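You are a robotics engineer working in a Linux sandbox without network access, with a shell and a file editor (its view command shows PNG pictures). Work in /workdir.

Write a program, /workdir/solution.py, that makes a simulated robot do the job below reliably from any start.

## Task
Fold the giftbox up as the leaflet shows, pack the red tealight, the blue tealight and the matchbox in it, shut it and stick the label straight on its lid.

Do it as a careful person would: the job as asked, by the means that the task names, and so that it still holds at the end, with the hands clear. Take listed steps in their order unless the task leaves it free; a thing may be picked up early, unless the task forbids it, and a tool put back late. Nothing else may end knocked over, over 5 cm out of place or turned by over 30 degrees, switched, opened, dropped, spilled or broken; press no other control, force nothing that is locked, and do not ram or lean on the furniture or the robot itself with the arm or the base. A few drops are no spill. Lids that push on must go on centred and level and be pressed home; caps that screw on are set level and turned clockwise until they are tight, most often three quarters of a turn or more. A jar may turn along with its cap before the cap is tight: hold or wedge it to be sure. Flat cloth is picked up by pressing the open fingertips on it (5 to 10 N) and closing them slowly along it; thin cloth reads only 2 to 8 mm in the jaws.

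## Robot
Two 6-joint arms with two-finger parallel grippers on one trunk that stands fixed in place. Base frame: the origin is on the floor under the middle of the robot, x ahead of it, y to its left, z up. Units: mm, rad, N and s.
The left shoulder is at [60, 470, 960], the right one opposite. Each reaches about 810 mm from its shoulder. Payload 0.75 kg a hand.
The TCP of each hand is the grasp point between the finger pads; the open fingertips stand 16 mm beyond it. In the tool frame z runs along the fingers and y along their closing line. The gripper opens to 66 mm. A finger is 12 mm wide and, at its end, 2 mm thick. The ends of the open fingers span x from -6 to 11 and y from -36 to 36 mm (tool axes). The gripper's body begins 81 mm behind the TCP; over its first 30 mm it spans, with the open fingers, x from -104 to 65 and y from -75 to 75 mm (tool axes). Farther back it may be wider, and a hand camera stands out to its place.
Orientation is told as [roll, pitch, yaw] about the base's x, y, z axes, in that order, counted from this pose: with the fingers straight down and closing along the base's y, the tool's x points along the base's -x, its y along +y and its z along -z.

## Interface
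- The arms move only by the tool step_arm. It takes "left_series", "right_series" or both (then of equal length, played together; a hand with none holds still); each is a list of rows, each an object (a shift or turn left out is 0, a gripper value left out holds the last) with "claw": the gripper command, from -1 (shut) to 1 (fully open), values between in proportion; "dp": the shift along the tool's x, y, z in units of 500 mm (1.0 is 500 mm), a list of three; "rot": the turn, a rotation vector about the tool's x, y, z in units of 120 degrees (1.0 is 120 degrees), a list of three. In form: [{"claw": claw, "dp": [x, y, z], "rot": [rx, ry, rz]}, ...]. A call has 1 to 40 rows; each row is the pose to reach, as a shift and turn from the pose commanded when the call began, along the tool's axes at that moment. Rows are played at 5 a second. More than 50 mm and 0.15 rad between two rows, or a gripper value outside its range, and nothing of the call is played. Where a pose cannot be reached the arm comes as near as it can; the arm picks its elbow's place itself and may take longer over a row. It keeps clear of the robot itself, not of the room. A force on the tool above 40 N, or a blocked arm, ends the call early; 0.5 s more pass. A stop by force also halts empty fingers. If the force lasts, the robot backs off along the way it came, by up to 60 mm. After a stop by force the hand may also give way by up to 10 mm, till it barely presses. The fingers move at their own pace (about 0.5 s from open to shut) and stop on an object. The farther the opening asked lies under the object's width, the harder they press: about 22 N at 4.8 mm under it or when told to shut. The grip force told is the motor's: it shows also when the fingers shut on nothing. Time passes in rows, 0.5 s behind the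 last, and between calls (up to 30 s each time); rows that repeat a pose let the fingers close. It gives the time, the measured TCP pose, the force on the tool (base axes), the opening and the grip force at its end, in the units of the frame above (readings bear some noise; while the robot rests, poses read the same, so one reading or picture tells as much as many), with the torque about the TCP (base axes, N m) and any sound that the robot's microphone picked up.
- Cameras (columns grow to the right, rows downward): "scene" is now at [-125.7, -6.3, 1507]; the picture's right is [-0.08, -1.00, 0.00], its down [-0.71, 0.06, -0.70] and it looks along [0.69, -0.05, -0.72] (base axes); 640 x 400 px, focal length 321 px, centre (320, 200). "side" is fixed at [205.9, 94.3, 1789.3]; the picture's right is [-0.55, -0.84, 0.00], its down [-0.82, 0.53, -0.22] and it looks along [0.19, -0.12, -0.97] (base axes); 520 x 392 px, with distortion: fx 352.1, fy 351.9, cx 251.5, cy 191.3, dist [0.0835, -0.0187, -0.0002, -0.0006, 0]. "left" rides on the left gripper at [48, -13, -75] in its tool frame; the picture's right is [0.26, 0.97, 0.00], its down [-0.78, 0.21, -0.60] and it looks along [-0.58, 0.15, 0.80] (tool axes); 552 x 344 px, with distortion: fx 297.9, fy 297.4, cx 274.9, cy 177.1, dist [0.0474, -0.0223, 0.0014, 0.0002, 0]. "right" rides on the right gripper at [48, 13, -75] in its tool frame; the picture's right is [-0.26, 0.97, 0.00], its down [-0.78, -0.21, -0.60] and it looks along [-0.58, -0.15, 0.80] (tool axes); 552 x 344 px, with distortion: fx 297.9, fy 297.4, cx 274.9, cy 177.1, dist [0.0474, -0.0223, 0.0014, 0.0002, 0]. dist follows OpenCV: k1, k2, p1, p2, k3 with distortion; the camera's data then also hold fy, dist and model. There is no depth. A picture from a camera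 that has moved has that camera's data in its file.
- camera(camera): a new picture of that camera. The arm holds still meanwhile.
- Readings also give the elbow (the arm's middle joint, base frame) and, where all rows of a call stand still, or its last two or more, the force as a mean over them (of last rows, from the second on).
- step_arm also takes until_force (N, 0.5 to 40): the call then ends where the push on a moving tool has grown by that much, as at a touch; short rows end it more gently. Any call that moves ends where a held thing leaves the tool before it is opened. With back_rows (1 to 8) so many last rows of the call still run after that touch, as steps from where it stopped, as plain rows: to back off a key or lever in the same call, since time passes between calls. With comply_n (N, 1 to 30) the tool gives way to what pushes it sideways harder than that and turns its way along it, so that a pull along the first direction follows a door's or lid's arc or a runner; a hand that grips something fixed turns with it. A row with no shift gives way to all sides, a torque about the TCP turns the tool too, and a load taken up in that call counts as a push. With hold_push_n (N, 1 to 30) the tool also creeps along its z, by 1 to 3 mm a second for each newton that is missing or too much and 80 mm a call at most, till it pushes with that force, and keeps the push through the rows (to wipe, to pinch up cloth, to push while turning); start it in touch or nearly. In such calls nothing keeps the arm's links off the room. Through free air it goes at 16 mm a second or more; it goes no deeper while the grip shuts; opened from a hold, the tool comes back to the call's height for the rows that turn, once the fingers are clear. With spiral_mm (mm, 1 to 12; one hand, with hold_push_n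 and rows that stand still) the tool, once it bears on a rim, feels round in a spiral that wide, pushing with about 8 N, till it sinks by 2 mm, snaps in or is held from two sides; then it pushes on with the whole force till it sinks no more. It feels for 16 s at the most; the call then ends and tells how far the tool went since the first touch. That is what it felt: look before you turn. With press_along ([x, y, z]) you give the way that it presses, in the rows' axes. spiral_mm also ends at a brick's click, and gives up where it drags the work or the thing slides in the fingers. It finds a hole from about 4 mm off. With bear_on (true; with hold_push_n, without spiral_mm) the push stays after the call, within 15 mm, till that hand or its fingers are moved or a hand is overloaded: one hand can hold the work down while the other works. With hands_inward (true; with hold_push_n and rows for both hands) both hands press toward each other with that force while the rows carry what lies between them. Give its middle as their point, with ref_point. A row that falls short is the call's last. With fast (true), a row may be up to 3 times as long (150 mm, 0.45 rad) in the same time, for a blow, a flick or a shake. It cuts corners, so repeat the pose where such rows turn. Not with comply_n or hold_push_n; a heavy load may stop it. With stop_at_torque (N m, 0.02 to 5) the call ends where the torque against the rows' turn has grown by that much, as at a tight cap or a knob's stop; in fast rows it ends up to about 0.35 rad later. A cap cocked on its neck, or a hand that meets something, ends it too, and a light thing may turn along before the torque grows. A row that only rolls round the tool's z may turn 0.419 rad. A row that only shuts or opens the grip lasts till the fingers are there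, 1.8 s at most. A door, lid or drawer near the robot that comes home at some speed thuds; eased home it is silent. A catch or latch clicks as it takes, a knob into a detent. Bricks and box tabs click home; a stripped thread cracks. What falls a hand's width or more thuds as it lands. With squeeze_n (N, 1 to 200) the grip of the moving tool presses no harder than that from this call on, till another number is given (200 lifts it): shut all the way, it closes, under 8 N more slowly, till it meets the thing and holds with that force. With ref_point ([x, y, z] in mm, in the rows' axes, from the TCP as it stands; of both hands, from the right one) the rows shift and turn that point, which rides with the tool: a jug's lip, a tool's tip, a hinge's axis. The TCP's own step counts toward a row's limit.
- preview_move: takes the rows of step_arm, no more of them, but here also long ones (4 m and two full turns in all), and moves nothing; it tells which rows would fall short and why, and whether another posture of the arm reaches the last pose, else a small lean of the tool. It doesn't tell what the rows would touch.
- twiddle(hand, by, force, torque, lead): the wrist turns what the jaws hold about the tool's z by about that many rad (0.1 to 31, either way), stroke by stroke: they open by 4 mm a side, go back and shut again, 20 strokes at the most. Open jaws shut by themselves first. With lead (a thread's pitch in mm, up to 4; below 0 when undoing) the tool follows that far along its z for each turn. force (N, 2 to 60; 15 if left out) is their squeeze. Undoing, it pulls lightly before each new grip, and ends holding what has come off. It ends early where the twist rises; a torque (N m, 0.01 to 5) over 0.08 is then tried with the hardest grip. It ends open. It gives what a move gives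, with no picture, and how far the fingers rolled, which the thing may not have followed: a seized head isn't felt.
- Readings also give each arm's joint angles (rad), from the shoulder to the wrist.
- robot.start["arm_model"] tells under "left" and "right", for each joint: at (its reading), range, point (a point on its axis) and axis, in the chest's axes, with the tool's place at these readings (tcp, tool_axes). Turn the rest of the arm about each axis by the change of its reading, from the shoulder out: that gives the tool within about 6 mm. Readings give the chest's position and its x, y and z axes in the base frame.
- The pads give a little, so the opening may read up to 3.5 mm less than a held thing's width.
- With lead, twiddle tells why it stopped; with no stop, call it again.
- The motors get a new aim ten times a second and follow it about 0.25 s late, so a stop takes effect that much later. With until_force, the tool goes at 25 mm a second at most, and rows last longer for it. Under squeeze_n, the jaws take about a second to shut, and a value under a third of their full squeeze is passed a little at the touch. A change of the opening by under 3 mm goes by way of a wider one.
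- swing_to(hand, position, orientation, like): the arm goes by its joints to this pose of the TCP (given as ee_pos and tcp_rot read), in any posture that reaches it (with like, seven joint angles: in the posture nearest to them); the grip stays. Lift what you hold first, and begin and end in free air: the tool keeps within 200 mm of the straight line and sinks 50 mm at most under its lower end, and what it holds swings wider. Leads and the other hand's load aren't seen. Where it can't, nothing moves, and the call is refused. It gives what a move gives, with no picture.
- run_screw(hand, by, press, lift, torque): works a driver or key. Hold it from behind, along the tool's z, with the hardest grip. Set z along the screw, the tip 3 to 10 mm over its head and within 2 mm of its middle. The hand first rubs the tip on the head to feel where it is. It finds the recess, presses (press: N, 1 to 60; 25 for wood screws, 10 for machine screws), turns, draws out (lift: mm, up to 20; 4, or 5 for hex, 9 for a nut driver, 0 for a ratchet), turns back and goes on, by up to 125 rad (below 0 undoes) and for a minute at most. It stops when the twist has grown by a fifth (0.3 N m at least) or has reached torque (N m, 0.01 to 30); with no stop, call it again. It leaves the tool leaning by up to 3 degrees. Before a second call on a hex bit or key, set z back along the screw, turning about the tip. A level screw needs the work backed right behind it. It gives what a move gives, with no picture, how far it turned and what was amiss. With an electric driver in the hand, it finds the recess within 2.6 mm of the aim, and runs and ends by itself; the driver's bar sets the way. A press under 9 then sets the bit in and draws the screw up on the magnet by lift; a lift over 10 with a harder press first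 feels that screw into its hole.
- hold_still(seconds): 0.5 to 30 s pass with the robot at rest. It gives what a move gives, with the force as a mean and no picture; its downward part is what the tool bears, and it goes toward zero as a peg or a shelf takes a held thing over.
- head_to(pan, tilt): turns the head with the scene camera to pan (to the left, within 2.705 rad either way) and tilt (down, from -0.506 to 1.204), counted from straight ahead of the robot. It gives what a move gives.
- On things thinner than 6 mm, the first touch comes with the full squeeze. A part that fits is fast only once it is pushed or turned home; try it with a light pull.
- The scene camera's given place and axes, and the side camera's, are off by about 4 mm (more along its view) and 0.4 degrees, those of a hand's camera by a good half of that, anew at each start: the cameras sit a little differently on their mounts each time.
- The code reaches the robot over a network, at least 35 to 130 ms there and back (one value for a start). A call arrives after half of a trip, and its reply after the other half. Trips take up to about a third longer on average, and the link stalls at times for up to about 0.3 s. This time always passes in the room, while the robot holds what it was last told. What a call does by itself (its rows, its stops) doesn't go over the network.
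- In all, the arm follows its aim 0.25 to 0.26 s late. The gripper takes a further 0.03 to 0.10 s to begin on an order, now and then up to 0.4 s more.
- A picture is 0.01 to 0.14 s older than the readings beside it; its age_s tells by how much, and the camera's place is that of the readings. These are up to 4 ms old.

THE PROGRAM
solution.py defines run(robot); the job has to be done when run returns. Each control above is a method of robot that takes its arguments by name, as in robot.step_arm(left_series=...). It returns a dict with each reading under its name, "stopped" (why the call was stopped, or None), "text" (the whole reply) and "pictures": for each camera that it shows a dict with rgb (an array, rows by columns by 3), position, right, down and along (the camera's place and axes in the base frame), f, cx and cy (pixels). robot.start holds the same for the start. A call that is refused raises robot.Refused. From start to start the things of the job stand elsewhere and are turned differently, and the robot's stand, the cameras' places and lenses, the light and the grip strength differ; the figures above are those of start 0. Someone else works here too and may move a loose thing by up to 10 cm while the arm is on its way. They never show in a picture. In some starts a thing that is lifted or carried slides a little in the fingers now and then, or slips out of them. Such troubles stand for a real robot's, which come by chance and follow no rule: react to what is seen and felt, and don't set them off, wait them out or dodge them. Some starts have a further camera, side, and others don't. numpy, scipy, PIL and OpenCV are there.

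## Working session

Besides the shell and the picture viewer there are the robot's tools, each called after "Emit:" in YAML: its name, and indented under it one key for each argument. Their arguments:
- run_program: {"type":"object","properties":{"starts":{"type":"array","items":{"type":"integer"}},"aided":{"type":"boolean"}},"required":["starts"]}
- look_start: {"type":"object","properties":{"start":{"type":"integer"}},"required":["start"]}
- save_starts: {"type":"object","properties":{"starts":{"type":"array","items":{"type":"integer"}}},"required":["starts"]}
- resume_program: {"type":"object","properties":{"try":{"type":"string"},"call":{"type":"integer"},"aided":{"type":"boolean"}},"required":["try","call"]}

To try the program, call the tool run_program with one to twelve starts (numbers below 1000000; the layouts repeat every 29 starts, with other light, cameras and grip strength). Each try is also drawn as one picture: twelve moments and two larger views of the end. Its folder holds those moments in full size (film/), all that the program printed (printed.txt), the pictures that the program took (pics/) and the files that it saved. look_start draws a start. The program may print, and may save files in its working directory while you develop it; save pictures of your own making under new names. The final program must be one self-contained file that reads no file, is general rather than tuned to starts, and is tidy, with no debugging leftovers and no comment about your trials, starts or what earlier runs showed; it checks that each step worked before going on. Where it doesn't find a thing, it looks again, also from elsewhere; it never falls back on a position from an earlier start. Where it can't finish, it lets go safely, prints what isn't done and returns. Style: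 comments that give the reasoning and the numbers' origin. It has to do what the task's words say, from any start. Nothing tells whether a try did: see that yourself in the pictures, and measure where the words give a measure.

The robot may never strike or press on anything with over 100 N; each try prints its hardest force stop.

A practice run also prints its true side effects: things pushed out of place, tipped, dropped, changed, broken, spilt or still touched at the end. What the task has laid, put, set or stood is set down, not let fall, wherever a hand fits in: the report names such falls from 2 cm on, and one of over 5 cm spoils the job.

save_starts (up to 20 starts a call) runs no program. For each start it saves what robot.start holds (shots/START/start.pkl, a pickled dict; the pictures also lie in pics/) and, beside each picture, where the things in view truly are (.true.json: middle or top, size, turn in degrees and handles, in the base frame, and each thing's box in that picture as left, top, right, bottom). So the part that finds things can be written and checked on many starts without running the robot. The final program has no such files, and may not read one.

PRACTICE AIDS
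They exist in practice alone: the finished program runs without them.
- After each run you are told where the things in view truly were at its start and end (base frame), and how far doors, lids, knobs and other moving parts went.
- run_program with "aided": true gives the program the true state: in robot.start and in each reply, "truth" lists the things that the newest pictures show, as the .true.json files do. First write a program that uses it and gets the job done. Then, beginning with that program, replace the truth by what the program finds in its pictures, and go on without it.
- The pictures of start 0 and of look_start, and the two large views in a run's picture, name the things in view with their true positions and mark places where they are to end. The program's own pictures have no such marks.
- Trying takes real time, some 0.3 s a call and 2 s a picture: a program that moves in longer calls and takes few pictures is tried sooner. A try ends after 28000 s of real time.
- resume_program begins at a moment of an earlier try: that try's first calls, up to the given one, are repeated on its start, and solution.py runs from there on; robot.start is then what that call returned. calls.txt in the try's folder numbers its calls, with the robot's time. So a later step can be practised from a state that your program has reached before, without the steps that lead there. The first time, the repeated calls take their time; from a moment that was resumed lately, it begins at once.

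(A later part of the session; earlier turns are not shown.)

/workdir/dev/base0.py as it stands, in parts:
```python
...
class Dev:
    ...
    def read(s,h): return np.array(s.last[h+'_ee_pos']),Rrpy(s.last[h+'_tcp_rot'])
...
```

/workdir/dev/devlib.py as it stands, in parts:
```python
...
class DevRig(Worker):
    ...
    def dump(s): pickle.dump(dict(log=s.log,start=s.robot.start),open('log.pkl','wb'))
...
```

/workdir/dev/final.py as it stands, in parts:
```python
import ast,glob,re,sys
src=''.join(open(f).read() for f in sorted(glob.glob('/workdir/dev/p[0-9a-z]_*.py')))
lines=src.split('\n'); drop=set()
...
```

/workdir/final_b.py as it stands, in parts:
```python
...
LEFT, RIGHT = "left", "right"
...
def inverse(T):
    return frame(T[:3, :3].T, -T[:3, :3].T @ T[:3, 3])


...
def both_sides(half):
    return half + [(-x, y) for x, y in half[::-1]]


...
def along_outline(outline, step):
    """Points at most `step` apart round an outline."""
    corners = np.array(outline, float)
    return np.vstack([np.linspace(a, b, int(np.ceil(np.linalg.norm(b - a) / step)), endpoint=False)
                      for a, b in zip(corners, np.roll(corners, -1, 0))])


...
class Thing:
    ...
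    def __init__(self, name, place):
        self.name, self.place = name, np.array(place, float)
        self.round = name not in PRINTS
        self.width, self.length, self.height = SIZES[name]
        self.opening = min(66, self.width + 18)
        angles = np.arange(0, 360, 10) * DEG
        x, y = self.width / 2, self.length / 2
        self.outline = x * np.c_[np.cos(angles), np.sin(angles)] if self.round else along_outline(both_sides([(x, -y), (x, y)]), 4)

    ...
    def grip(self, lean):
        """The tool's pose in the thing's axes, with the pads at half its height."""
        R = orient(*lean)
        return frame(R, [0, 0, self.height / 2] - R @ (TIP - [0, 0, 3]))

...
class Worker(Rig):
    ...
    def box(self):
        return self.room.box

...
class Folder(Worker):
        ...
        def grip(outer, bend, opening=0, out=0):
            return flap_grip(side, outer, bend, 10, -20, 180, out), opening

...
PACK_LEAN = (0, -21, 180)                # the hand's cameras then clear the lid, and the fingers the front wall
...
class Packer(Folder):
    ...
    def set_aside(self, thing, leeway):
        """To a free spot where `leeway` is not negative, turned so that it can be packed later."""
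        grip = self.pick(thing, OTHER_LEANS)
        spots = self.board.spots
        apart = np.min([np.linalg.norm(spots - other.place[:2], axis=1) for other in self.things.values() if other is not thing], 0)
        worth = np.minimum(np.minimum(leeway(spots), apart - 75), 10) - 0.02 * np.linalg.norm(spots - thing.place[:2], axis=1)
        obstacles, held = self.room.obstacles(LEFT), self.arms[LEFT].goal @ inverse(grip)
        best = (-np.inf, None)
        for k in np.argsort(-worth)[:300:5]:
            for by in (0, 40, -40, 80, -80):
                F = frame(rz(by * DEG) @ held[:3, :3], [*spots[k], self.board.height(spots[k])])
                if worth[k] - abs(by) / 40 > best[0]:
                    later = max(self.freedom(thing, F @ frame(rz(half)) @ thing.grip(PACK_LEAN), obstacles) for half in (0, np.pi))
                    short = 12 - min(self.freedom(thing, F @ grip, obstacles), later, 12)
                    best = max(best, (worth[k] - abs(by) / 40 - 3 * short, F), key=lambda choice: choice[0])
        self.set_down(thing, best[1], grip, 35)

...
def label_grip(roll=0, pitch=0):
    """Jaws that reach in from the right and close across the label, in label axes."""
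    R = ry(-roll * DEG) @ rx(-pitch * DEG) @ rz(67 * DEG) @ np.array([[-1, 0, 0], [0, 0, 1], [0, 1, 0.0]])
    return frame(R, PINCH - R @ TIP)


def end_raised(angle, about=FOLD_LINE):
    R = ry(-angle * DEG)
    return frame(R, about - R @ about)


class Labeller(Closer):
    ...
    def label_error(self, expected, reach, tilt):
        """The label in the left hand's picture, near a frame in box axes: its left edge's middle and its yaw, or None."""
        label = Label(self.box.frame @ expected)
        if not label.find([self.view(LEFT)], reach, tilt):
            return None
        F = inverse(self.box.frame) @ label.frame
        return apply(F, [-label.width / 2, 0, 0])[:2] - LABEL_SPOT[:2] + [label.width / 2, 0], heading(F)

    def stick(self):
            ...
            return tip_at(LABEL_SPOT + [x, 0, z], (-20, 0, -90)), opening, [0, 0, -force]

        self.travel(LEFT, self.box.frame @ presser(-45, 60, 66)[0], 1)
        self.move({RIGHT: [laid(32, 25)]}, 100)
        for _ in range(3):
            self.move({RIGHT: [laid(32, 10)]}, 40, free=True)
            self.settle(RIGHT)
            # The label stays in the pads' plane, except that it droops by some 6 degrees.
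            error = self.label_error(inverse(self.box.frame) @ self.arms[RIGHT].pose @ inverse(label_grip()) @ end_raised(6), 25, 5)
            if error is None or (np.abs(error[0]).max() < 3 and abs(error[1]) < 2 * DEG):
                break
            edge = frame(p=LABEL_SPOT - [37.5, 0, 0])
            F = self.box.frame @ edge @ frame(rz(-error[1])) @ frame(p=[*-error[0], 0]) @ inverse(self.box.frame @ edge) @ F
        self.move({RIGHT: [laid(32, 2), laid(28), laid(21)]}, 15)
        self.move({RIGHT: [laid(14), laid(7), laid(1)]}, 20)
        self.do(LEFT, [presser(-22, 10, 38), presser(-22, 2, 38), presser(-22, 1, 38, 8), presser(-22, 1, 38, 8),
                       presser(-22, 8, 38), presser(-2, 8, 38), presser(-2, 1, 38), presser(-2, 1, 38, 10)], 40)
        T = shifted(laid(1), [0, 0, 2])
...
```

```bash
cd /workdir; python3 - <<'E'
import glob
def rep(a,b):
    fs=[f for f in glob.glob('dev/p[0-9a-z]_*.py') if a in open(f).read()]; assert len(fs)==1,(a,fs)
    s=open(fs[0]).read(); assert s.count(a)==1; open(fs[0],'w').write(s.replace(a,b))
rep('''self.outline = x * np.c_[np.cos(angles), np.sin(angles)] if self.round else along_outline(both_sides([(x, -y), (x, y)]), 4)''',
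'''self.outline = (x * np.c_[np.cos(angles), np.sin(angles)] if self.round
                        else along_outline(both_sides([(x, -y), (x, y)]), 4))''')
rep('''axis=1) for other in self.things.values() if other is not thing], 0)''','''axis=1)
                        for other in self.things.values() if other is not thing], 0)''')
rep('''thing.grip(PACK_LEAN), obstacles) for half in (0, np.pi))''','''thing.grip(PACK_LEAN), obstacles)
                                for half in (0, np.pi))''')
rep('''error = self.label_error(inverse(self.box.frame) @ self.arms[RIGHT].pose @ inverse(label_grip()) @ end_raised(6), 25, 5)''',
'''error = self.label_error(inverse(self.box.frame) @ self.arms[RIGHT].pose @ inverse(label_grip()) @ end_raised(6),
                                     25, 5)''')
E
python3 dev/final.py; python3 -c "
import ast
print('same code:',ast.dump(ast.parse(open('solution.py').read()))==ast.dump(ast.parse(open('final_b.py').read())))"; cp solution.py final_b.py; grep -c "self.note\|truth" solution.py
```

```text
unused arg raise_front side
unused arg raise_back side
2369 lines; long: []
same code: True
0
```

Emit:
run_program:
  starts: [2923,2925,2926,2927,2928,2931,2936,2946,2933,2935,2947,2955]
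  aided: false

```text
start 2923: the program ran to its end; ended at 1361 s after 614 calls; force stops 0; side effects: none; picture: runs/105_start2923/film.png
truly, at the start (base frame, mm): giftbox middle [386.0, -73.0, 749.0], turned -89.0 degrees; red tealight middle [553.0, 127.0, 759.0], turned -39.0 degrees; giftbox inside top [390.0, -73.0, 750.0], turned -89.0 degrees; blue tealight middle [420.0, 311.0, 759.0], turned -123.0 degrees; matchbox middle [591.0, 212.0, 756.0], turned 142.0 degrees; label middle [445.0, -377.0, 823.0], turned -89.0 degrees; giftbox front wall middle [317.0, -74.0, 749.0], turned to 0.0 degrees (shut 90.0, open 0.0); giftbox right front ear middle [321.0, -207.0, 749.0], turned to -0.0 degrees (shut 90.0, open 0.0); giftbox left inner wall middle [384.0, 117.0, 749.0], turned to -0.0 degrees (shut 90.0, open 0.0); giftbox left wall top middle [384.0, 92.0, 749.0], turned to -0.0 degrees (shut 90.0, open 0.0); giftbox left front ear middle [317.0, 59.0, 749.0], turned to -0.0 degrees (shut 90.0, open 0.0); giftbox left outer wall middle [385.0, 66.0, 749.0], turned to 0.0 degrees (shut 90.0, open 0.0); giftbox right outer wall middle [388.0, -213.0, 749.0], turned to 0.0 degrees (shut 90.0, open 0.0); giftbox back wall middle [456.0, -72.0, 749.0], turned to -0.0 degrees (shut 90.0, open 0.0); green project board middle [451.0, -72.0, 744.0], turned -89.0 degrees; giftbox right wall top middle [389.0, -238.0, 749.0], turned to -0.0 degrees (shut 90.0, open 0.0)
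truly, at the end (base frame, mm): giftbox middle [391.0, 5.0, 749.0], turned -88.0 degrees; red tealight middle [393.0, 62.0, 761.0], turned -37.0 degrees; giftbox inside top [395.0, 5.0, 750.0], turned -88.0 degrees; blue tealight middle [395.0, -50.0, 761.0], turned 163.0 degrees; matchbox middle [396.0, 9.0, 758.0], turned 179.0 degrees; label middle [393.0, -13.0, 795.0], turned -85.0 degrees; label feeder middle [498.0, -376.0, 785.0], turned -89.0 degrees; giftbox left wall top middle [387.0, 119.0, 796.0], turned to 88.8 degrees (shut 90.0, open 0.0); giftbox left front ear middle [358.0, 118.0, 772.0], turned to 89.3 degrees (shut 90.0, open 0.0); giftbox left outer wall middle [386.0, 121.0, 773.0], turned to 89.4 degrees (shut 90.0, open 0.0); giftbox right wall top middle [396.0, -108.0, 796.0], turned to 95.8 degrees (shut 90.0, open 0.0); giftbox left inner wall middle [387.0, 116.0, 773.0], turned to 90.4 degrees (shut 90.0, open 0.0); giftbox left lid wing middle [386.0, 110.0, 777.0], turned to 99.5 degrees (shut 90.0, open 0.0); giftbox left back ear middle [413.0, 120.0, 770.0], turned to 89.4 degrees (shut 90.0, open 0.0); giftbox right front ear middle [367.0, -109.0, 772.0], turned to 89.3 degrees (shut 90.0, open 0.0); giftbox right outer wall middle [396.0, -111.0, 773.0], turned to 89.4 degrees (shut 90.0, open 0.0)
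truly, parts that move: giftbox front wall turns from 90 (shut) to 0 (open) degrees: 0 at the start, 0 to 144.8 on the way, 85 at the end; giftbox right front ear turns from 90 (shut) to 0 (open) degrees: -0 at the start, -15 to 148.6 on the way, 89.3 at the end; giftbox left inner wall turns from 90 (shut) to 0 (open) degrees: -0 at the start, -0 to 106.3 on the way, 90.4 at the end; giftbox left wall top turns from 90 (shut) to 0 (open) degrees: -0 at the start, -0 to 97.8 on the way, 88.8 at the end; giftbox left front ear turns from 90 (shut) to 0 (open) degrees: -0 at the start, -15 to 146.8 on the way, 89.3 at the end; giftbox left outer wall turns from 90 (shut) to 0 (open) degrees: 0 at the start, 0 to 90.5 on the way, 89.4 at the end; giftbox right outer wall turns from 90 (shut) to 0 (open) degrees: 0 at the start, -0.2 to 90.5 on the way, 89.4 at the end; giftbox back wall turns from 90 (shut) to 0 (open) degrees: -0 at the start, -0.1 to 92.2 on the way, 91.2 at the end
The giftbox is folded, packed, shut and labelled.

start 2925: the program ran to its end; ended at 1423 s after 673 calls; force stops 0; side effects: none; picture: runs/105_start2925/film.png
truly, at the start (base frame, mm): giftbox middle [332.0, -121.0, 749.0], turned -90.0 degrees; red tealight middle [547.0, 210.0, 759.0], turned 76.0 degrees; giftbox inside top [336.0, -121.0, 750.0], turned -90.0 degrees; blue tealight middle [296.0, 175.0, 759.0], turned -157.0 degrees; matchbox middle [544.0, 85.0, 756.0], turned 142.0 degrees; label middle [386.0, -426.0, 823.0], turned -90.0 degrees; giftbox left inner wall middle [332.0, 70.0, 749.0], turned to -0.0 degrees (shut 90.0, open 0.0); giftbox left wall top middle [332.0, 45.0, 749.0], turned to -0.0 degrees (shut 90.0, open 0.0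); giftbox left outer wall middle [332.0, 19.0, 749.0], turned to 0.0 degrees (shut 90.0, open 0.0); giftbox left back ear middle [399.0, 12.0, 749.0], turned to 0.0 degrees (shut 90.0, open 0.0); giftbox left front ear middle [264.0, 12.0, 749.0], turned to -0.0 degrees (shut 90.0, open 0.0); giftbox right outer wall middle [332.0, -260.0, 749.0], turned to 0.0 degrees (shut 90.0, open 0.0); giftbox right wall top middle [332.0, -286.0, 749.0], turned to -0.0 degrees (shut 90.0, open 0.0); giftbox right back ear middle [400.0, -253.0, 749.0], turned to 0.0 degrees (shut 90.0, open 0.0); giftbox left lid wing middle [471.0, 4.0, 749.0], turned to 0.0 degrees (shut 90.0, open 0.0); giftbox right inner wall middle [332.0, -311.0, 749.0], turned to -0.0 degrees (shut 90.0, open 0.0)
truly, at the end (base frame, mm): giftbox middle [402.0, -2.0, 749.0], turned -96.0 degrees; red tealight middle [411.0, 56.0, 761.0], turned 9.0 degrees; giftbox inside top [406.0, -2.0, 750.0], turned -96.0 degrees; blue tealight middle [400.0, -58.0, 761.0], turned 106.0 degrees; matchbox middle [407.0, -3.0, 758.0], turned 174.0 degrees; label middle [402.0, -23.0, 795.0], turned -95.0 degrees; label feeder middle [440.0, -425.0, 785.0], turned -90.0 degrees; giftbox right wall top middle [391.0, -115.0, 796.0], turned to 91.6 degrees (shut 90.0, open 0.0); giftbox left wall top middle [413.0, 111.0, 796.0], turned to 90.7 degrees (shut 90.0, open 0.0); giftbox right outer wall middle [390.0, -117.0, 773.0], turned to 89.4 degrees (shut 90.0, open 0.0); giftbox right front ear middle [362.0, -112.0, 773.0], turned to 89.3 degrees (shut 90.0, open 0.0); giftbox left front ear middle [384.0, 114.0, 773.0], turned to 89.3 degrees (shut 90.0, open 0.0); giftbox right inner wall middle [391.0,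 -112.0, 773.0], turned to 87.5 degrees (shut 90.0, open 0.0); giftbox right back ear middle [417.0, -117.0, 770.0], turned to 89.4 degrees (shut 90.0, open 0.0); giftbox left outer wall middle [414.0, 114.0, 773.0], turned to 89.4 degrees (shut 90.0, open 0.0); giftbox left inner wall middle [413.0, 109.0, 773.0], turned to 88.4 degrees (shut 90.0, open 0.0)
truly, parts that move: giftbox left inner wall turns from 90 (shut) to 0 (open) degrees: -0 at the start, -0 to 104.8 on the way, 88.4 at the end; giftbox left wall top turns from 90 (shut) to 0 (open) degrees: -0 at the start, -0 to 98.9 on the way, 90.7 at the end; giftbox left outer wall turns from 90 (shut) to 0 (open) degrees: 0 at the start, -4.2 to 90.5 on the way, 89.4 at the end; giftbox left back ear turns from 90 (shut) to 0 (open) degrees: 0 at the start, -32.9 to 147.5 on the way, 89.4 at the end; giftbox left front ear turns from 90 (shut) to 0 (open) degrees: -0 at the start, -14.2 to 157.7 on the way, 89.3 at the end; giftbox right outer wall turns from 90 (shut) to 0 (open) degrees: 0 at the start, -0.1 to 90.6 on the way, 89.4 at the end; giftbox right wall top turns from 90 (shut) to 0 (open) degrees: -0 at the start, -0.7 to 93.1 on the way, 91.6 at the end; giftbox right back ear turns from 90 (shut) to 0 (open) degrees: 0 at the start, -33 to 143.1 on the way, 89.4 at the end
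The giftbox is folded, packed, shut and labelled.

start 2926: the program ran to its end; ended at 1326 s after 603 calls; force stops 0; side effects: none; picture: runs/105_start2926/film.png
truly, at the start (base frame, mm): giftbox middle [382.0, 12.0, 749.0], turned -89.0 degrees; red tealight middle [515.0, 369.0, 759.0], turned 80.0 degrees; giftbox inside top [386.0, 12.0, 750.0], turned -89.0 degrees; blue tealight middle [530.0, 267.0, 759.0], turned -19.0 degrees; matchbox middle [338.0, 352.0, 756.0], turned 90.0 degrees; label middle [441.0, -293.0, 823.0], turned -89.0 degrees; giftbox right front ear middle [316.0, -122.0, 749.0], turned to -0.0 degrees (shut 90.0, open 0.0); giftbox right outer wall middle [384.0, -128.0, 749.0], turned to 0.0 degrees (shut 90.0, open 0.0); giftbox front wall middle [313.0, 10.0, 749.0], turned to 0.0 degrees (shut 90.0, open 0.0); giftbox right wall top middle [385.0, -154.0, 749.0], turned to -0.0 degrees (shut 90.0, open 0.0); giftbox right back ear middle [452.0, -120.0, 749.0], turned to 0.0 degrees (shut 90.0, open 0.0); giftbox right inner wall middle [385.0, -179.0, 749.0], turned to -0.0 degrees (shut 90.0, open 0.0); giftbox back wall middle [452.0, 13.0, 749.0], turned to -0.0 degrees (shut 90.0, open 0.0); green project board middle [447.0, 13.0, 744.0], turned -89.0 degrees; giftbox left inner wall middle [379.0, 202.0, 749.0], turned to -0.0 degrees (shut 90.0, open 0.0); giftbox right lid wing middle [523.0, -111.0, 749.0], turned to 0.0 degrees (shut 90.0, open 0.0)
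truly, at the end (base frame, mm): giftbox middle [385.0, 87.0, 749.0], turned -87.0 degrees; red tealight middle [385.0, 144.0, 761.0], turned 52.0 degrees; giftbox inside top [389.0, 87.0, 750.0], turned -87.0 degrees; blue tealight middle [389.0, 32.0, 761.0], turned -23.0 degrees; matchbox middle [389.0, 90.0, 758.0], turned 1.0 degrees; label middle [386.0, 67.0, 795.0], turned -86.0 degrees; giftbox left wall top middle [380.0, 200.0, 796.0], turned to 88.9 degrees (shut 90.0, open 0.0); giftbox left front ear middle [351.0, 199.0, 773.0], turned to 89.3 degrees (shut 90.0, open 0.0); giftbox left outer wall middle [380.0, 203.0, 773.0], turned to 89.4 degrees (shut 90.0, open 0.0); giftbox left inner wall middle [380.0, 198.0, 773.0], turned to 90.2 degrees (shut 90.0, open 0.0); giftbox left lid wing middle [379.0, 191.0, 777.0], turned to 99.4 degrees (shut 90.0, open 0.0); label feeder middle [494.0, -291.0, 785.0], turned -89.0 degrees; giftbox left back ear middle [406.0, 201.0, 770.0], turned to 89.4 degrees (shut 90.0, open 0.0); giftbox lid middle [385.0, 87.0, 794.0], turned to 91.0 degrees (shut 90.0, open 0.0); giftbox front wall middle [337.0, 84.0, 772.0], turned to 83.9 degrees (shut 90.0, open 0.0); giftbox tuck flap middle [341.0, 84.0, 771.0], turned to 88.3 degrees (shut 90.0, open 0.0)
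truly, parts that move: giftbox right front ear turns from 90 (shut) to 0 (open) degrees: -0 at the start, -28.4 to 145.7 on the way, 89.3 at the end; giftbox right outer wall turns from 90 (shut) to 0 (open) degrees: 0 at the start, -0.1 to 90.5 on the way, 89.4 at the end; giftbox front wall turns from 90 (shut) to 0 (open) degrees: 0 at the start, 0 to 150 on the way, 83.9 at the end; giftbox right wall top turns from 90 (shut) to 0 (open) degrees: -0 at the start, -0.6 to 97.2 on the way, 93.6 at the end; giftbox right back ear turns from 90 (shut) to 0 (open) degrees: 0 at the start, -27.6 to 143.2 on the way, 89.3 at the end; giftbox right inner wall turns from 90 (shut) to 0 (open) degrees: -0 at the start, -0 to 103.8 on the way, 85.5 at the end; giftbox back wall turns from 90 (shut) to 0 (open) degrees: -0 at the start, -0.1 to 146 on the way, 91.6 at the end; giftbox left inner wall turns from 90 (shut) to 0 (open) degrees: -0 at the start, -0 to 108.4 on the way, 90.2 at the end
The giftbox is folded, packed, shut and labelled.

start 2927: the program ran to its end; ended at 1378 s after 619 calls; force stops 0; side effects: none; picture: runs/105_start2927/film.png
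truly, at the start (base frame, mm): giftbox middle [368.0, -37.0, 749.0], turned -90.0 degrees; red tealight middle [344.0, 298.0, 759.0], turned -2.0 degrees; giftbox inside top [372.0, -37.0, 750.0], turned -90.0 degrees; blue tealight middle [522.0, 195.0, 759.0], turned 119.0 degrees; matchbox middle [466.0, 296.0, 756.0], turned 59.0 degrees; label middle [443.0, -355.0, 823.0], turned -90.0 degrees; giftbox left front ear middle [301.0, 96.0, 749.0], turned to -0.0 degrees (shut 90.0, open 0.0); giftbox left wall top middle [369.0, 128.0, 749.0], turned to -0.0 degrees (shut 90.0, open 0.0); giftbox left outer wall middle [368.0, 103.0, 749.0], turned to 0.0 degrees (shut 90.0, open 0.0); giftbox left inner wall middle [369.0, 154.0, 749.0], turned to -0.0 degrees (shut 90.0, open 0.0); giftbox front wall middle [299.0, -37.0, 749.0], turned to 0.0 degrees (shut 90.0, open 0.0); giftbox right front ear middle [300.0, -169.0, 749.0], turned to -0.0 degrees (shut 90.0, open 0.0); giftbox right outer wall middle [368.0, -176.0, 749.0], turned to 0.0 degrees (shut 90.0, open 0.0); giftbox right wall top middle [368.0, -202.0, 749.0], turned to -0.0 degrees (shut 90.0, open 0.0); giftbox left back ear middle [436.0, 96.0, 749.0], turned to 0.0 degrees (shut 90.0, open 0.0); giftbox right inner wall middle [367.0, -227.0, 749.0], turned to -0.0 degrees (shut 90.0, open 0.0)
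truly, at the end (base frame, mm): giftbox middle [382.0, 28.0, 749.0], turned -87.0 degrees; red tealight middle [382.0, 84.0, 761.0], turned -89.0 degrees; giftbox inside top [386.0, 29.0, 750.0], turned -87.0 degrees; blue tealight middle [388.0, -28.0, 761.0], turned 104.0 degrees; matchbox middle [385.0, 32.0, 758.0], turned -180.0 degrees; label middle [382.0, 10.0, 795.0], turned -85.0 degrees; label feeder middle [497.0, -355.0, 785.0], turned -90.0 degrees; giftbox left wall top middle [375.0, 142.0, 796.0], turned to 96.5 degrees (shut 90.0, open 0.0); giftbox left front ear middle [347.0, 140.0, 772.0], turned to 89.3 degrees (shut 90.0, open 0.0); giftbox left outer wall middle [375.0, 144.0, 773.0], turned to 89.5 degrees (shut 90.0, open 0.0); giftbox left inner wall middle [376.0, 139.0, 773.0], turned to 82.5 degrees (shut 90.0, open 0.0); giftbox left lid wing middle [375.0, 132.0, 777.0], turned to 101.5 degrees (shut 90.0, open 0.0); giftbox left back ear middle [401.0, 143.0, 770.0], turned to 89.4 degrees (shut 90.0, open 0.0); giftbox right wall top middle [389.0, -85.0, 796.0], turned to 95.9 degrees (shut 90.0, open 0.0); giftbox right front ear middle [361.0, -87.0, 772.0], turned to 89.3 degrees (shut 90.0, open 0.0); giftbox right outer wall middle [389.0, -88.0, 773.0], turned to 89.5 degrees (shut 90.0, open 0.0)
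truly, parts that move: giftbox left front ear turns from 90 (shut) to 0 (open) degrees: -0 at the start, -20.2 to 147.1 on the way, 89.3 at the end; giftbox left wall top turns from 90 (shut) to 0 (open) degrees: -0 at the start, -0 to 97.2 on the way, 96.5 at the end; giftbox left outer wall turns from 90 (shut) to 0 (open) degrees: 0 at the start, 0 to 90.5 on the way, 89.5 at the end; giftbox left inner wall turns from 90 (shut) to 0 (open) degrees: -0 at the start, -0 to 107.3 on the way, 82.5 at the end; giftbox front wall turns from 90 (shut) to 0 (open) degrees: 0 at the start, 0 to 146.1 on the way, 85.6 at the end; giftbox right front ear turns from 90 (shut) to 0 (open) degrees: -0 at the start, -20.2 to 147 on the way, 89.3 at the end; giftbox right outer wall turns from 90 (shut) to 0 (open) degrees: 0 at the start, -0.1 to 90.5 on the way, 89.5 at the end; giftbox right wall top turns from 90 (shut) to 0 (open) degrees: -0 at the start, -0.6 to 98.4 on the way, 95.9 at the end
The giftbox is folded, packed, shut and labelled.

start 2928: the program ran to its end; ended at 1511 s after 648 calls; force stops 0; side effects: none; picture: runs/105_start2928/film.png
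truly, at the start (base frame, mm): giftbox middle [289.0, 0.0, 749.0], turned -90.0 degrees; red tealight middle [455.0, 377.0, 759.0], turned 54.0 degrees; giftbox inside top [293.0, 0.0, 750.0], turned -90.0 degrees; blue tealight middle [539.0, 277.0, 757.0], turned -92.0 degrees; matchbox middle [388.0, 208.0, 756.0], turned 27.0 degrees; label middle [343.0, -305.0, 823.0], turned -90.0 degrees; giftbox right back ear middle [357.0, -133.0, 749.0], turned to 0.0 degrees (shut 90.0, open 0.0); giftbox right outer wall middle [289.0, -139.0, 749.0], turned to 0.0 degrees (shut 90.0, open 0.0); giftbox right wall top middle [289.0, -165.0, 749.0], turned to -0.0 degrees (shut 90.0, open 0.0); giftbox right lid wing middle [428.0, -124.0, 749.0], turned to 0.0 degrees (shut 90.0, open 0.0); giftbox right inner wall middle [289.0, -190.0, 749.0], turned to -0.0 degrees (shut 90.0, open 0.0); giftbox back wall middle [359.0, 0.0, 749.0], turned to -0.0 degrees (shut 90.0, open 0.0); green project board middle [354.0, 0.0, 744.0], turned -90.0 degrees; giftbox right front ear middle [221.0, -133.0, 749.0], turned to -0.0 degrees (shut 90.0, open 0.0); giftbox lid middle [427.0, 0.0, 749.0], turned to -0.0 degrees (shut 90.0, open 0.0); giftbox left inner wall middle [289.0, 190.0, 749.0], turned to -0.0 degrees (shut 90.0, open 0.0)
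truly, at the end (base frame, mm): giftbox middle [375.0, 81.0, 749.0], turned -88.0 degrees; red tealight middle [378.0, 140.0, 761.0], turned 10.0 degrees; giftbox inside top [379.0, 81.0, 750.0], turned -88.0 degrees; blue tealight middle [378.0, 25.0, 761.0], turned -166.0 degrees; matchbox middle [382.0, 87.0, 758.0], turned -4.0 degrees; label middle [379.0, 62.0, 795.0], turned -88.0 degrees; label feeder middle [396.0, -304.0, 785.0], turned -90.0 degrees; giftbox left wall top middle [372.0, 195.0, 796.0], turned to 90.4 degrees (shut 90.0, open 0.0); giftbox left front ear middle [344.0, 194.0, 772.0], turned to 89.3 degrees (shut 90.0, open 0.0); giftbox left outer wall middle [372.0, 197.0, 773.0], turned to 89.4 degrees (shut 90.0, open 0.0); giftbox left inner wall middle [372.0, 192.0, 773.0], turned to 88.7 degrees (shut 90.0, open 0.0); giftbox left lid wing middle [372.0, 186.0, 777.0], turned to 98.5 degrees (shut 90.0, open 0.0); giftbox left back ear middle [398.0, 195.0, 770.0], turned to 89.4 degrees (shut 90.0, open 0.0); giftbox lid middle [375.0, 81.0, 794.0], turned to 91.1 degrees (shut 90.0, open 0.0); giftbox front wall middle [327.0, 80.0, 772.0], turned to 84.9 degrees (shut 90.0, open 0.0); giftbox tuck flap middle [331.0, 80.0, 771.0], turned to 88.3 degrees (shut 90.0, open 0.0)
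truly, parts that move: giftbox right back ear turns from 90 (shut) to 0 (open) degrees: 0 at the start, -2.5 to 141.9 on the way, 89.4 at the end; giftbox right outer wall turns from 90 (shut) to 0 (open) degrees: 0 at the start, -4.2 to 90.5 on the way, 89.5 at the end; giftbox right wall top turns from 90 (shut) to 0 (open) degrees: -0 at the start, -0.6 to 97.3 on the way, 95.8 at the end; giftbox right lid wing turns from 90 (shut) to 0 (open) degrees: 0 at the start, -1.4 to 169.4 on the way, 99.5 at the end; giftbox right inner wall turns from 90 (shut) to 0 (open) degrees: -0 at the start, -0 to 111.6 on the way, 83.3 at the end; giftbox back wall turns from 90 (shut) to 0 (open) degrees: -0 at the start, -0.1 to 130.5 on the way, 91.5 at the end; giftbox right front ear turns from 90 (shut) to 0 (open) degrees: -0 at the start, -22.4 to 147.5 on the way, 89.3 at the end; giftbox lid turns from 90 (shut) to 0 (open) degrees: -0 at the start, -2.4 to 91.1 on the way, 91.1 at the end
The giftbox is folded, packed, shut and labelled.

start 2931: the program ran to its end; ended at 1372 s after 630 calls; force stops 0; side effects: none; picture: runs/105_start2931/film.png
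truly, at the start (base frame, mm): giftbox middle [333.0, -28.0, 749.0], turned -90.0 degrees; red tealight middle [400.0, 287.0, 759.0], turned -120.0 degrees; giftbox inside top [337.0, -28.0, 750.0], turned -90.0 degrees; blue tealight middle [547.0, 230.0, 759.0], turned 167.0 degrees; matchbox middle [420.0, 197.0, 756.0], turned -56.0 degrees; label middle [386.0, -333.0, 823.0], turned -90.0 degrees; giftbox right back ear middle [400.0, -160.0, 749.0], turned to 0.0 degrees (shut 90.0, open 0.0); giftbox right outer wall middle [332.0, -167.0, 749.0], turned to 0.0 degrees (shut 90.0, open 0.0); giftbox right wall top middle [332.0, -193.0, 749.0], turned to -0.0 degrees (shut 90.0, open 0.0); giftbox right inner wall middle [332.0, -218.0, 749.0], turned to -0.0 degrees (shut 90.0, open 0.0); giftbox right lid wing middle [472.0, -152.0, 749.0], turned to 0.0 degrees (shut 90.0, open 0.0); giftbox right front ear middle [265.0, -160.0, 749.0], turned to -0.0 degrees (shut 90.0, open 0.0); label feeder middle [438.0, -333.0, 785.0], turned -90.0 degrees; giftbox back wall middle [402.0, -28.0, 749.0], turned to -0.0 degrees (shut 90.0, open 0.0); green project board middle [398.0, -28.0, 744.0], turned -90.0 degrees; giftbox lid middle [471.0, -28.0, 749.0], turned to -0.0 degrees (shut 90.0, open 0.0)
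truly, at the end (base frame, mm): giftbox middle [382.0, 44.0, 749.0], turned -87.0 degrees; red tealight middle [380.0, 100.0, 761.0], turned 167.0 degrees; giftbox inside top [386.0, 44.0, 750.0], turned -87.0 degrees; blue tealight middle [388.0, -12.0, 761.0], turned 124.0 degrees; matchbox middle [385.0, 50.0, 758.0], turned -176.0 degrees; label middle [384.0, 27.0, 795.0], turned -85.0 degrees; label feeder middle [439.0, -332.0, 785.0], turned -90.0 degrees; giftbox left wall top middle [376.0, 158.0, 796.0], turned to 95.4 degrees (shut 90.0, open 0.0); giftbox left outer wall middle [376.0, 160.0, 773.0], turned to 89.4 degrees (shut 90.0, open 0.0); giftbox left front ear middle [347.0, 156.0, 772.0], turned to 89.3 degrees (shut 90.0, open 0.0); giftbox left inner wall middle [376.0, 155.0, 773.0], turned to 83.7 degrees (shut 90.0, open 0.0); giftbox left lid wing middle [376.0, 148.0, 777.0], turned to 101.5 degrees (shut 90.0, open 0.0); giftbox left back ear middle [402.0, 159.0, 770.0], turned to 89.4 degrees (shut 90.0, open 0.0); giftbox right wall top middle [387.0, -69.0, 796.0], turned to 96.4 degrees (shut 90.0, open 0.0); giftbox right front ear middle [359.0, -71.0, 772.0], turned to 89.3 degrees (shut 90.0, open 0.0); giftbox right outer wall middle [387.0, -72.0, 773.0], turned to 89.5 degrees (shut 90.0, open 0.0)
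truly, parts that move: giftbox right back ear turns from 90 (shut) to 0 (open) degrees: 0 at the start, -27.6 to 147 on the way, 89.4 at the end; giftbox right outer wall turns from 90 (shut) to 0 (open) degrees: 0 at the start, 0 to 90.5 on the way, 89.5 at the end; giftbox right wall top turns from 90 (shut) to 0 (open) degrees: -0 at the start, -0.7 to 99.5 on the way, 96.4 at the end; giftbox right inner wall turns from 90 (shut) to 0 (open) degrees: -0 at the start, -0 to 104.3 on the way, 82.7 at the end; giftbox right lid wing turns from 90 (shut) to 0 (open) degrees: 0 at the start, 0 to 161.7 on the way, 96.3 at the end; giftbox right front ear turns from 90 (shut) to 0 (open) degrees: -0 at the start, -39.3 to 148.6 on the way, 89.3 at the end; giftbox back wall turns from 90 (shut) to 0 (open) degrees: -0 at the start, -0.1 to 152.2 on the way, 91.6 at the end; giftbox lid turns from 90 (shut) to 0 (open) degrees: -0 at the start, -3.6 to 91.1 on the way, 91.1 at the end
The giftbox is folded, packed, shut and labelled.

start 2936: the program ran to its end; ended at 1415 s after 666 calls; force stops 0; side effects: none; picture: runs/105_start2936/film.png
truly, at the start (base frame, mm): giftbox middle [289.0, -100.0, 749.0], turned -90.0 degrees; red tealight middle [470.0, 275.0, 759.0], turned 33.0 degrees; giftbox inside top [293.0, -100.0, 750.0], turned -90.0 degrees; blue tealight middle [495.0, 113.0, 759.0], turned 59.0 degrees; matchbox middle [407.0, 113.0, 756.0], turned -24.0 degrees; label middle [343.0, -405.0, 823.0], turned -90.0 degrees; giftbox left inner wall middle [289.0, 90.0, 749.0], turned to -0.0 degrees (shut 90.0, open 0.0); giftbox left wall top middle [289.0, 65.0, 749.0], turned to -0.0 degrees (shut 90.0, open 0.0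); giftbox left back ear middle [357.0, 33.0, 749.0], turned to 0.0 degrees (shut 90.0, open 0.0); giftbox left outer wall middle [289.0, 39.0, 749.0], turned to 0.0 degrees (shut 90.0, open 0.0); giftbox left lid wing middle [428.0, 24.0, 749.0], turned to 0.0 degrees (shut 90.0, open 0.0); giftbox left front ear middle [221.0, 33.0, 749.0], turned to -0.0 degrees (shut 90.0, open 0.0); giftbox back wall middle [359.0, -100.0, 749.0], turned to -0.0 degrees (shut 90.0, open 0.0); green project board middle [354.0, -100.0, 744.0], turned -90.0 degrees; giftbox right back ear middle [357.0, -233.0, 749.0], turned to 0.0 degrees (shut 90.0, open 0.0); giftbox front wall middle [220.0, -100.0, 749.0], turned to 0.0 degrees (shut 90.0, open 0.0)
truly, at the end (base frame, mm): giftbox middle [369.0, 7.0, 749.0], turned -91.0 degrees; red tealight middle [376.0, 65.0, 761.0], turned 6.0 degrees; giftbox inside top [373.0, 7.0, 750.0], turned -91.0 degrees; blue tealight middle [369.0, -47.0, 761.0], turned 47.0 degrees; matchbox middle [376.0, 13.0, 758.0], turned -6.0 degrees; label middle [373.0, -12.0, 795.0], turned -89.0 degrees; label feeder middle [396.0, -404.0, 785.0], turned -90.0 degrees; giftbox left wall top middle [372.0, 121.0, 796.0], turned to 87.9 degrees (shut 90.0, open 0.0); giftbox right wall top middle [367.0, -107.0, 796.0], turned to 96.0 degrees (shut 90.0, open 0.0); giftbox left front ear middle [343.0, 121.0, 772.0], turned to 89.3 degrees (shut 90.0, open 0.0); giftbox left outer wall middle [372.0, 123.0, 773.0], turned to 89.4 degrees (shut 90.0, open 0.0); giftbox left inner wall middle [372.0, 118.0, 773.0], turned to 91.2 degrees (shut 90.0, open 0.0); giftbox left lid wing middle [371.0, 112.0, 777.0], turned to 99.8 degrees (shut 90.0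, open 0.0); giftbox right outer wall middle [367.0, -109.0, 773.0], turned to 89.4 degrees (shut 90.0, open 0.0); giftbox right front ear middle [338.0, -106.0, 772.0], turned to 89.3 degrees (shut 90.0, open 0.0); giftbox left back ear middle [398.0, 120.0, 771.0], turned to 89.4 degrees (shut 90.0, open 0.0)
truly, parts that move: giftbox left inner wall turns from 90 (shut) to 0 (open) degrees: -0 at the start, -0 to 109 on the way, 91.2 at the end; giftbox left wall top turns from 90 (shut) to 0 (open) degrees: -0 at the start, -0 to 88.8 on the way, 87.9 at the end; giftbox left back ear turns from 90 (shut) to 0 (open) degrees: 0 at the start, -27.4 to 143.3 on the way, 89.4 at the end; giftbox left outer wall turns from 90 (shut) to 0 (open) degrees: 0 at the start, 0 to 90.5 on the way, 89.4 at the end; giftbox left lid wing turns from 90 (shut) to 0 (open) degrees: 0 at the start, 0 to 168 on the way, 99.8 at the end; giftbox left front ear turns from 90 (shut) to 0 (open) degrees: -0 at the start, -18.6 to 146.7 on the way, 89.3 at the end; giftbox back wall turns from 90 (shut) to 0 (open) degrees: -0 at the start, -0.1 to 92.2 on the way, 90.7 at the end; giftbox right back ear turns from 90 (shut) to 0 (open) degrees: 0 at the start, -27.4 to 143.8 on the way, 89.4 at the end
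The giftbox is folded, packed, shut and labelled.

start 2946: the program ran to its end; ended at 1374 s after 641 calls; force stops 0; side effects: none; picture: runs/105_start2946/film.png
truly, at the start (base frame, mm): giftbox middle [386.0, -76.0, 749.0], turned -90.0 degrees; red tealight middle [395.0, 269.0, 759.0], turned -133.0 degrees; giftbox inside top [390.0, -76.0, 750.0], turned -90.0 degrees; blue tealight middle [290.0, 139.0, 759.0], turned 104.0 degrees; matchbox middle [482.0, 130.0, 756.0], turned 129.0 degrees; label middle [442.0, -380.0, 823.0], turned -90.0 degrees; giftbox front wall middle [317.0, -76.0, 749.0], turned to 0.0 degrees (shut 90.0, open 0.0); giftbox right front ear middle [319.0, -209.0, 749.0], turned to -0.0 degrees (shut 90.0, open 0.0); giftbox right outer wall middle [387.0, -215.0, 749.0], turned to 0.0 degrees (shut 90.0, open 0.0); giftbox right wall top middle [387.0, -241.0, 749.0], turned to -0.0 degrees (shut 90.0, open 0.0); giftbox back wall middle [456.0, -75.0, 749.0], turned to -0.0 degrees (shut 90.0, open 0.0); green project board middle [451.0, -75.0, 744.0], turned -90.0 degrees; giftbox right back ear middle [455.0, -208.0, 749.0], turned to 0.0 degrees (shut 90.0, open 0.0); giftbox right inner wall middle [387.0, -266.0, 749.0], turned to -0.0 degrees (shut 90.0, open 0.0); giftbox left front ear middle [318.0, 57.0, 749.0], turned to -0.0 degrees (shut 90.0, open 0.0); giftbox left outer wall middle [385.0, 64.0, 749.0], turned to 0.0 degrees (shut 90.0, open 0.0)
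truly, at the end (base frame, mm): giftbox middle [393.0, 6.0, 749.0], turned -90.0 degrees; red tealight middle [396.0, 64.0, 761.0], turned 151.0 degrees; giftbox inside top [397.0, 6.0, 750.0], turned -90.0 degrees; blue tealight middle [397.0, -49.0, 761.0], turned 74.0 degrees; matchbox middle [395.0, 7.0, 758.0], turned -2.0 degrees; label middle [393.0, -13.0, 795.0], turned -88.0 degrees; label feeder middle [495.0, -380.0, 785.0], turned -90.0 degrees; giftbox left wall top middle [392.0, 120.0, 796.0], turned to 88.5 degrees (shut 90.0, open 0.0); giftbox right wall top middle [393.0, -108.0, 796.0], turned to 90.0 degrees (shut 90.0, open 0.0); giftbox left front ear middle [363.0, 119.0, 773.0], turned to 89.3 degrees (shut 90.0, open 0.0); giftbox left outer wall middle [392.0, 122.0, 773.0], turned to 89.4 degrees (shut 90.0, open 0.0); giftbox right front ear middle [364.0, -108.0, 773.0], turned to 89.3 degrees (shut 90.0, open 0.0); giftbox right outer wall middle [393.0, -110.0, 773.0], turned to 89.4 degrees (shut 90.0, open 0.0); giftbox left inner wall middle [392.0, 117.0, 773.0], turned to 90.6 degrees (shut 90.0, open 0.0); giftbox left lid wing middle [392.0, 111.0, 777.0], turned to 97.8 degrees (shut 90.0, open 0.0); giftbox right inner wall middle [393.0, -105.0, 773.0], turned to 89.1 degrees (shut 90.0, open 0.0)
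truly, parts that move: giftbox front wall turns from 90 (shut) to 0 (open) degrees: 0 at the start, 0 to 148.5 on the way, 83 at the end; giftbox right front ear turns from 90 (shut) to 0 (open) degrees: -0 at the start, -27.1 to 144.9 on the way, 89.3 at the end; giftbox right outer wall turns from 90 (shut) to 0 (open) degrees: 0 at the start, -0.1 to 90.5 on the way, 89.4 at the end; giftbox right wall top turns from 90 (shut) to 0 (open) degrees: -0 at the start, -0.6 to 93.5 on the way, 90 at the end; giftbox back wall turns from 90 (shut) to 0 (open) degrees: -0 at the start, -0.1 to 92.1 on the way, 90.9 at the end; giftbox right back ear turns from 90 (shut) to 0 (open) degrees: 0 at the start, -27.6 to 144 on the way, 89.4 at the end; giftbox right inner wall turns from 90 (shut) to 0 (open) degrees: -0 at the start, -0 to 107.1 on the way, 89.1 at the end; giftbox left front ear turns from 90 (shut) to 0 (open) degrees: -0 at the start, -27.1 to 147.6 on the way, 89.3 at the end
The giftbox is folded, packed, shut and labelled.

start 2933: the program ran to its end; ended at 1366 s after 609 calls; force stops 0; side effects: none; picture: runs/105_start2933/film.png
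truly, at the start (base frame, mm): giftbox middle [339.0, -50.0, 749.0], turned -90.0 degrees; red tealight middle [524.0, 319.0, 759.0], turned 113.0 degrees; giftbox inside top [343.0, -50.0, 750.0], turned -90.0 degrees; blue tealight middle [434.0, 207.0, 759.0], turned -144.0 degrees; matchbox middle [553.0, 144.0, 756.0], turned -83.0 degrees; label middle [393.0, -355.0, 823.0], turned -90.0 degrees; giftbox right outer wall middle [339.0, -189.0, 749.0], turned to 0.0 degrees (shut 90.0, open 0.0); giftbox right front ear middle [271.0, -183.0, 749.0], turned to -0.0 degrees (shut 90.0, open 0.0); giftbox left inner wall middle [339.0, 140.0, 749.0], turned to -0.0 degrees (shut 90.0, open 0.0); giftbox left wall top middle [339.0, 115.0, 749.0], turned to -0.0 degrees (shut 90.0, open 0.0); giftbox right wall top middle [339.0, -215.0, 749.0], turned to -0.0 degrees (shut 90.0, open 0.0); giftbox left outer wall middle [339.0, 89.0, 749.0], turned to 0.0 degrees (shut 90.0, open 0.0); giftbox left front ear middle [271.0, 83.0, 749.0], turned to -0.0 degrees (shut 90.0, open 0.0); giftbox right back ear middle [407.0, -183.0, 749.0], turned to 0.0 degrees (shut 90.0, open 0.0); giftbox front wall middle [270.0, -50.0, 749.0], turned to 0.0 degrees (shut 90.0, open 0.0); giftbox right inner wall middle [339.0, -240.0, 749.0], turned to -0.0 degrees (shut 90.0, open 0.0)
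truly, at the end (base frame, mm): giftbox middle [387.0, 24.0, 749.0], turned -89.0 degrees; red tealight middle [387.0, 82.0, 761.0], turned 84.0 degrees; giftbox inside top [391.0, 24.0, 750.0], turned -89.0 degrees; blue tealight middle [389.0, -30.0, 761.0], turned 124.0 degrees; matchbox middle [391.0, 29.0, 758.0], turned -2.0 degrees; label middle [389.0, 5.0, 795.0], turned -88.0 degrees; label feeder middle [447.0, -354.0, 785.0], turned -90.0 degrees; giftbox left wall top middle [385.0, 138.0, 796.0], turned to 96.2 degrees (shut 90.0, open 0.0); giftbox left front ear middle [358.0, 137.0, 772.0], turned to 89.3 degrees (shut 90.0, open 0.0); giftbox left outer wall middle [385.0, 140.0, 773.0], turned to 89.5 degrees (shut 90.0, open 0.0); giftbox left inner wall middle [385.0, 135.0, 773.0], turned to 82.9 degrees (shut 90.0, open 0.0); giftbox left lid wing middle [385.0, 129.0, 777.0], turned to 99.4 degrees (shut 90.0, open 0.0); giftbox left back ear middle [412.0, 138.0, 770.0], turned to 89.4 degrees (shut 90.0, open 0.0); giftbox right wall top middle [389.0, -90.0, 796.0], turned to 91.9 degrees (shut 90.0, open 0.0); giftbox right front ear middle [362.0, -90.0, 772.0], turned to 89.3 degrees (shut 90.0, open 0.0); giftbox right outer wall middle [389.0, -92.0, 773.0], turned to 89.4 degrees (shut 90.0, open 0.0)
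truly, parts that move: giftbox right outer wall turns from 90 (shut) to 0 (open) degrees: 0 at the start, -0.1 to 90.5 on the way, 89.4 at the end; giftbox right front ear turns from 90 (shut) to 0 (open) degrees: -0 at the start, -31.7 to 149.4 on the way, 89.3 at the end; giftbox left inner wall turns from 90 (shut) to 0 (open) degrees: -0 at the start, -0 to 107.5 on the way, 82.9 at the end; giftbox left wall top turns from 90 (shut) to 0 (open) degrees: -0 at the start, -0 to 97.1 on the way, 96.2 at the end; giftbox right wall top turns from 90 (shut) to 0 (open) degrees: -0 at the start, -0.6 to 99.3 on the way, 91.9 at the end; giftbox left outer wall turns from 90 (shut) to 0 (open) degrees: 0 at the start, 0 to 90.5 on the way, 89.5 at the end; giftbox left front ear turns from 90 (shut) to 0 (open) degrees: -0 at the start, -31.7 to 150.2 on the way, 89.3 at the end; giftbox right back ear turns from 90 (shut) to 0 (open) degrees: 0 at the start, -27.9 to 145.7 on the way, 89.4 at the end
The giftbox is folded, packed, shut and labelled.

start 2935: the program ran to its end; ended at 1430 s after 637 calls; force stops 0; side effects: none; picture: runs/105_start2935/film.png
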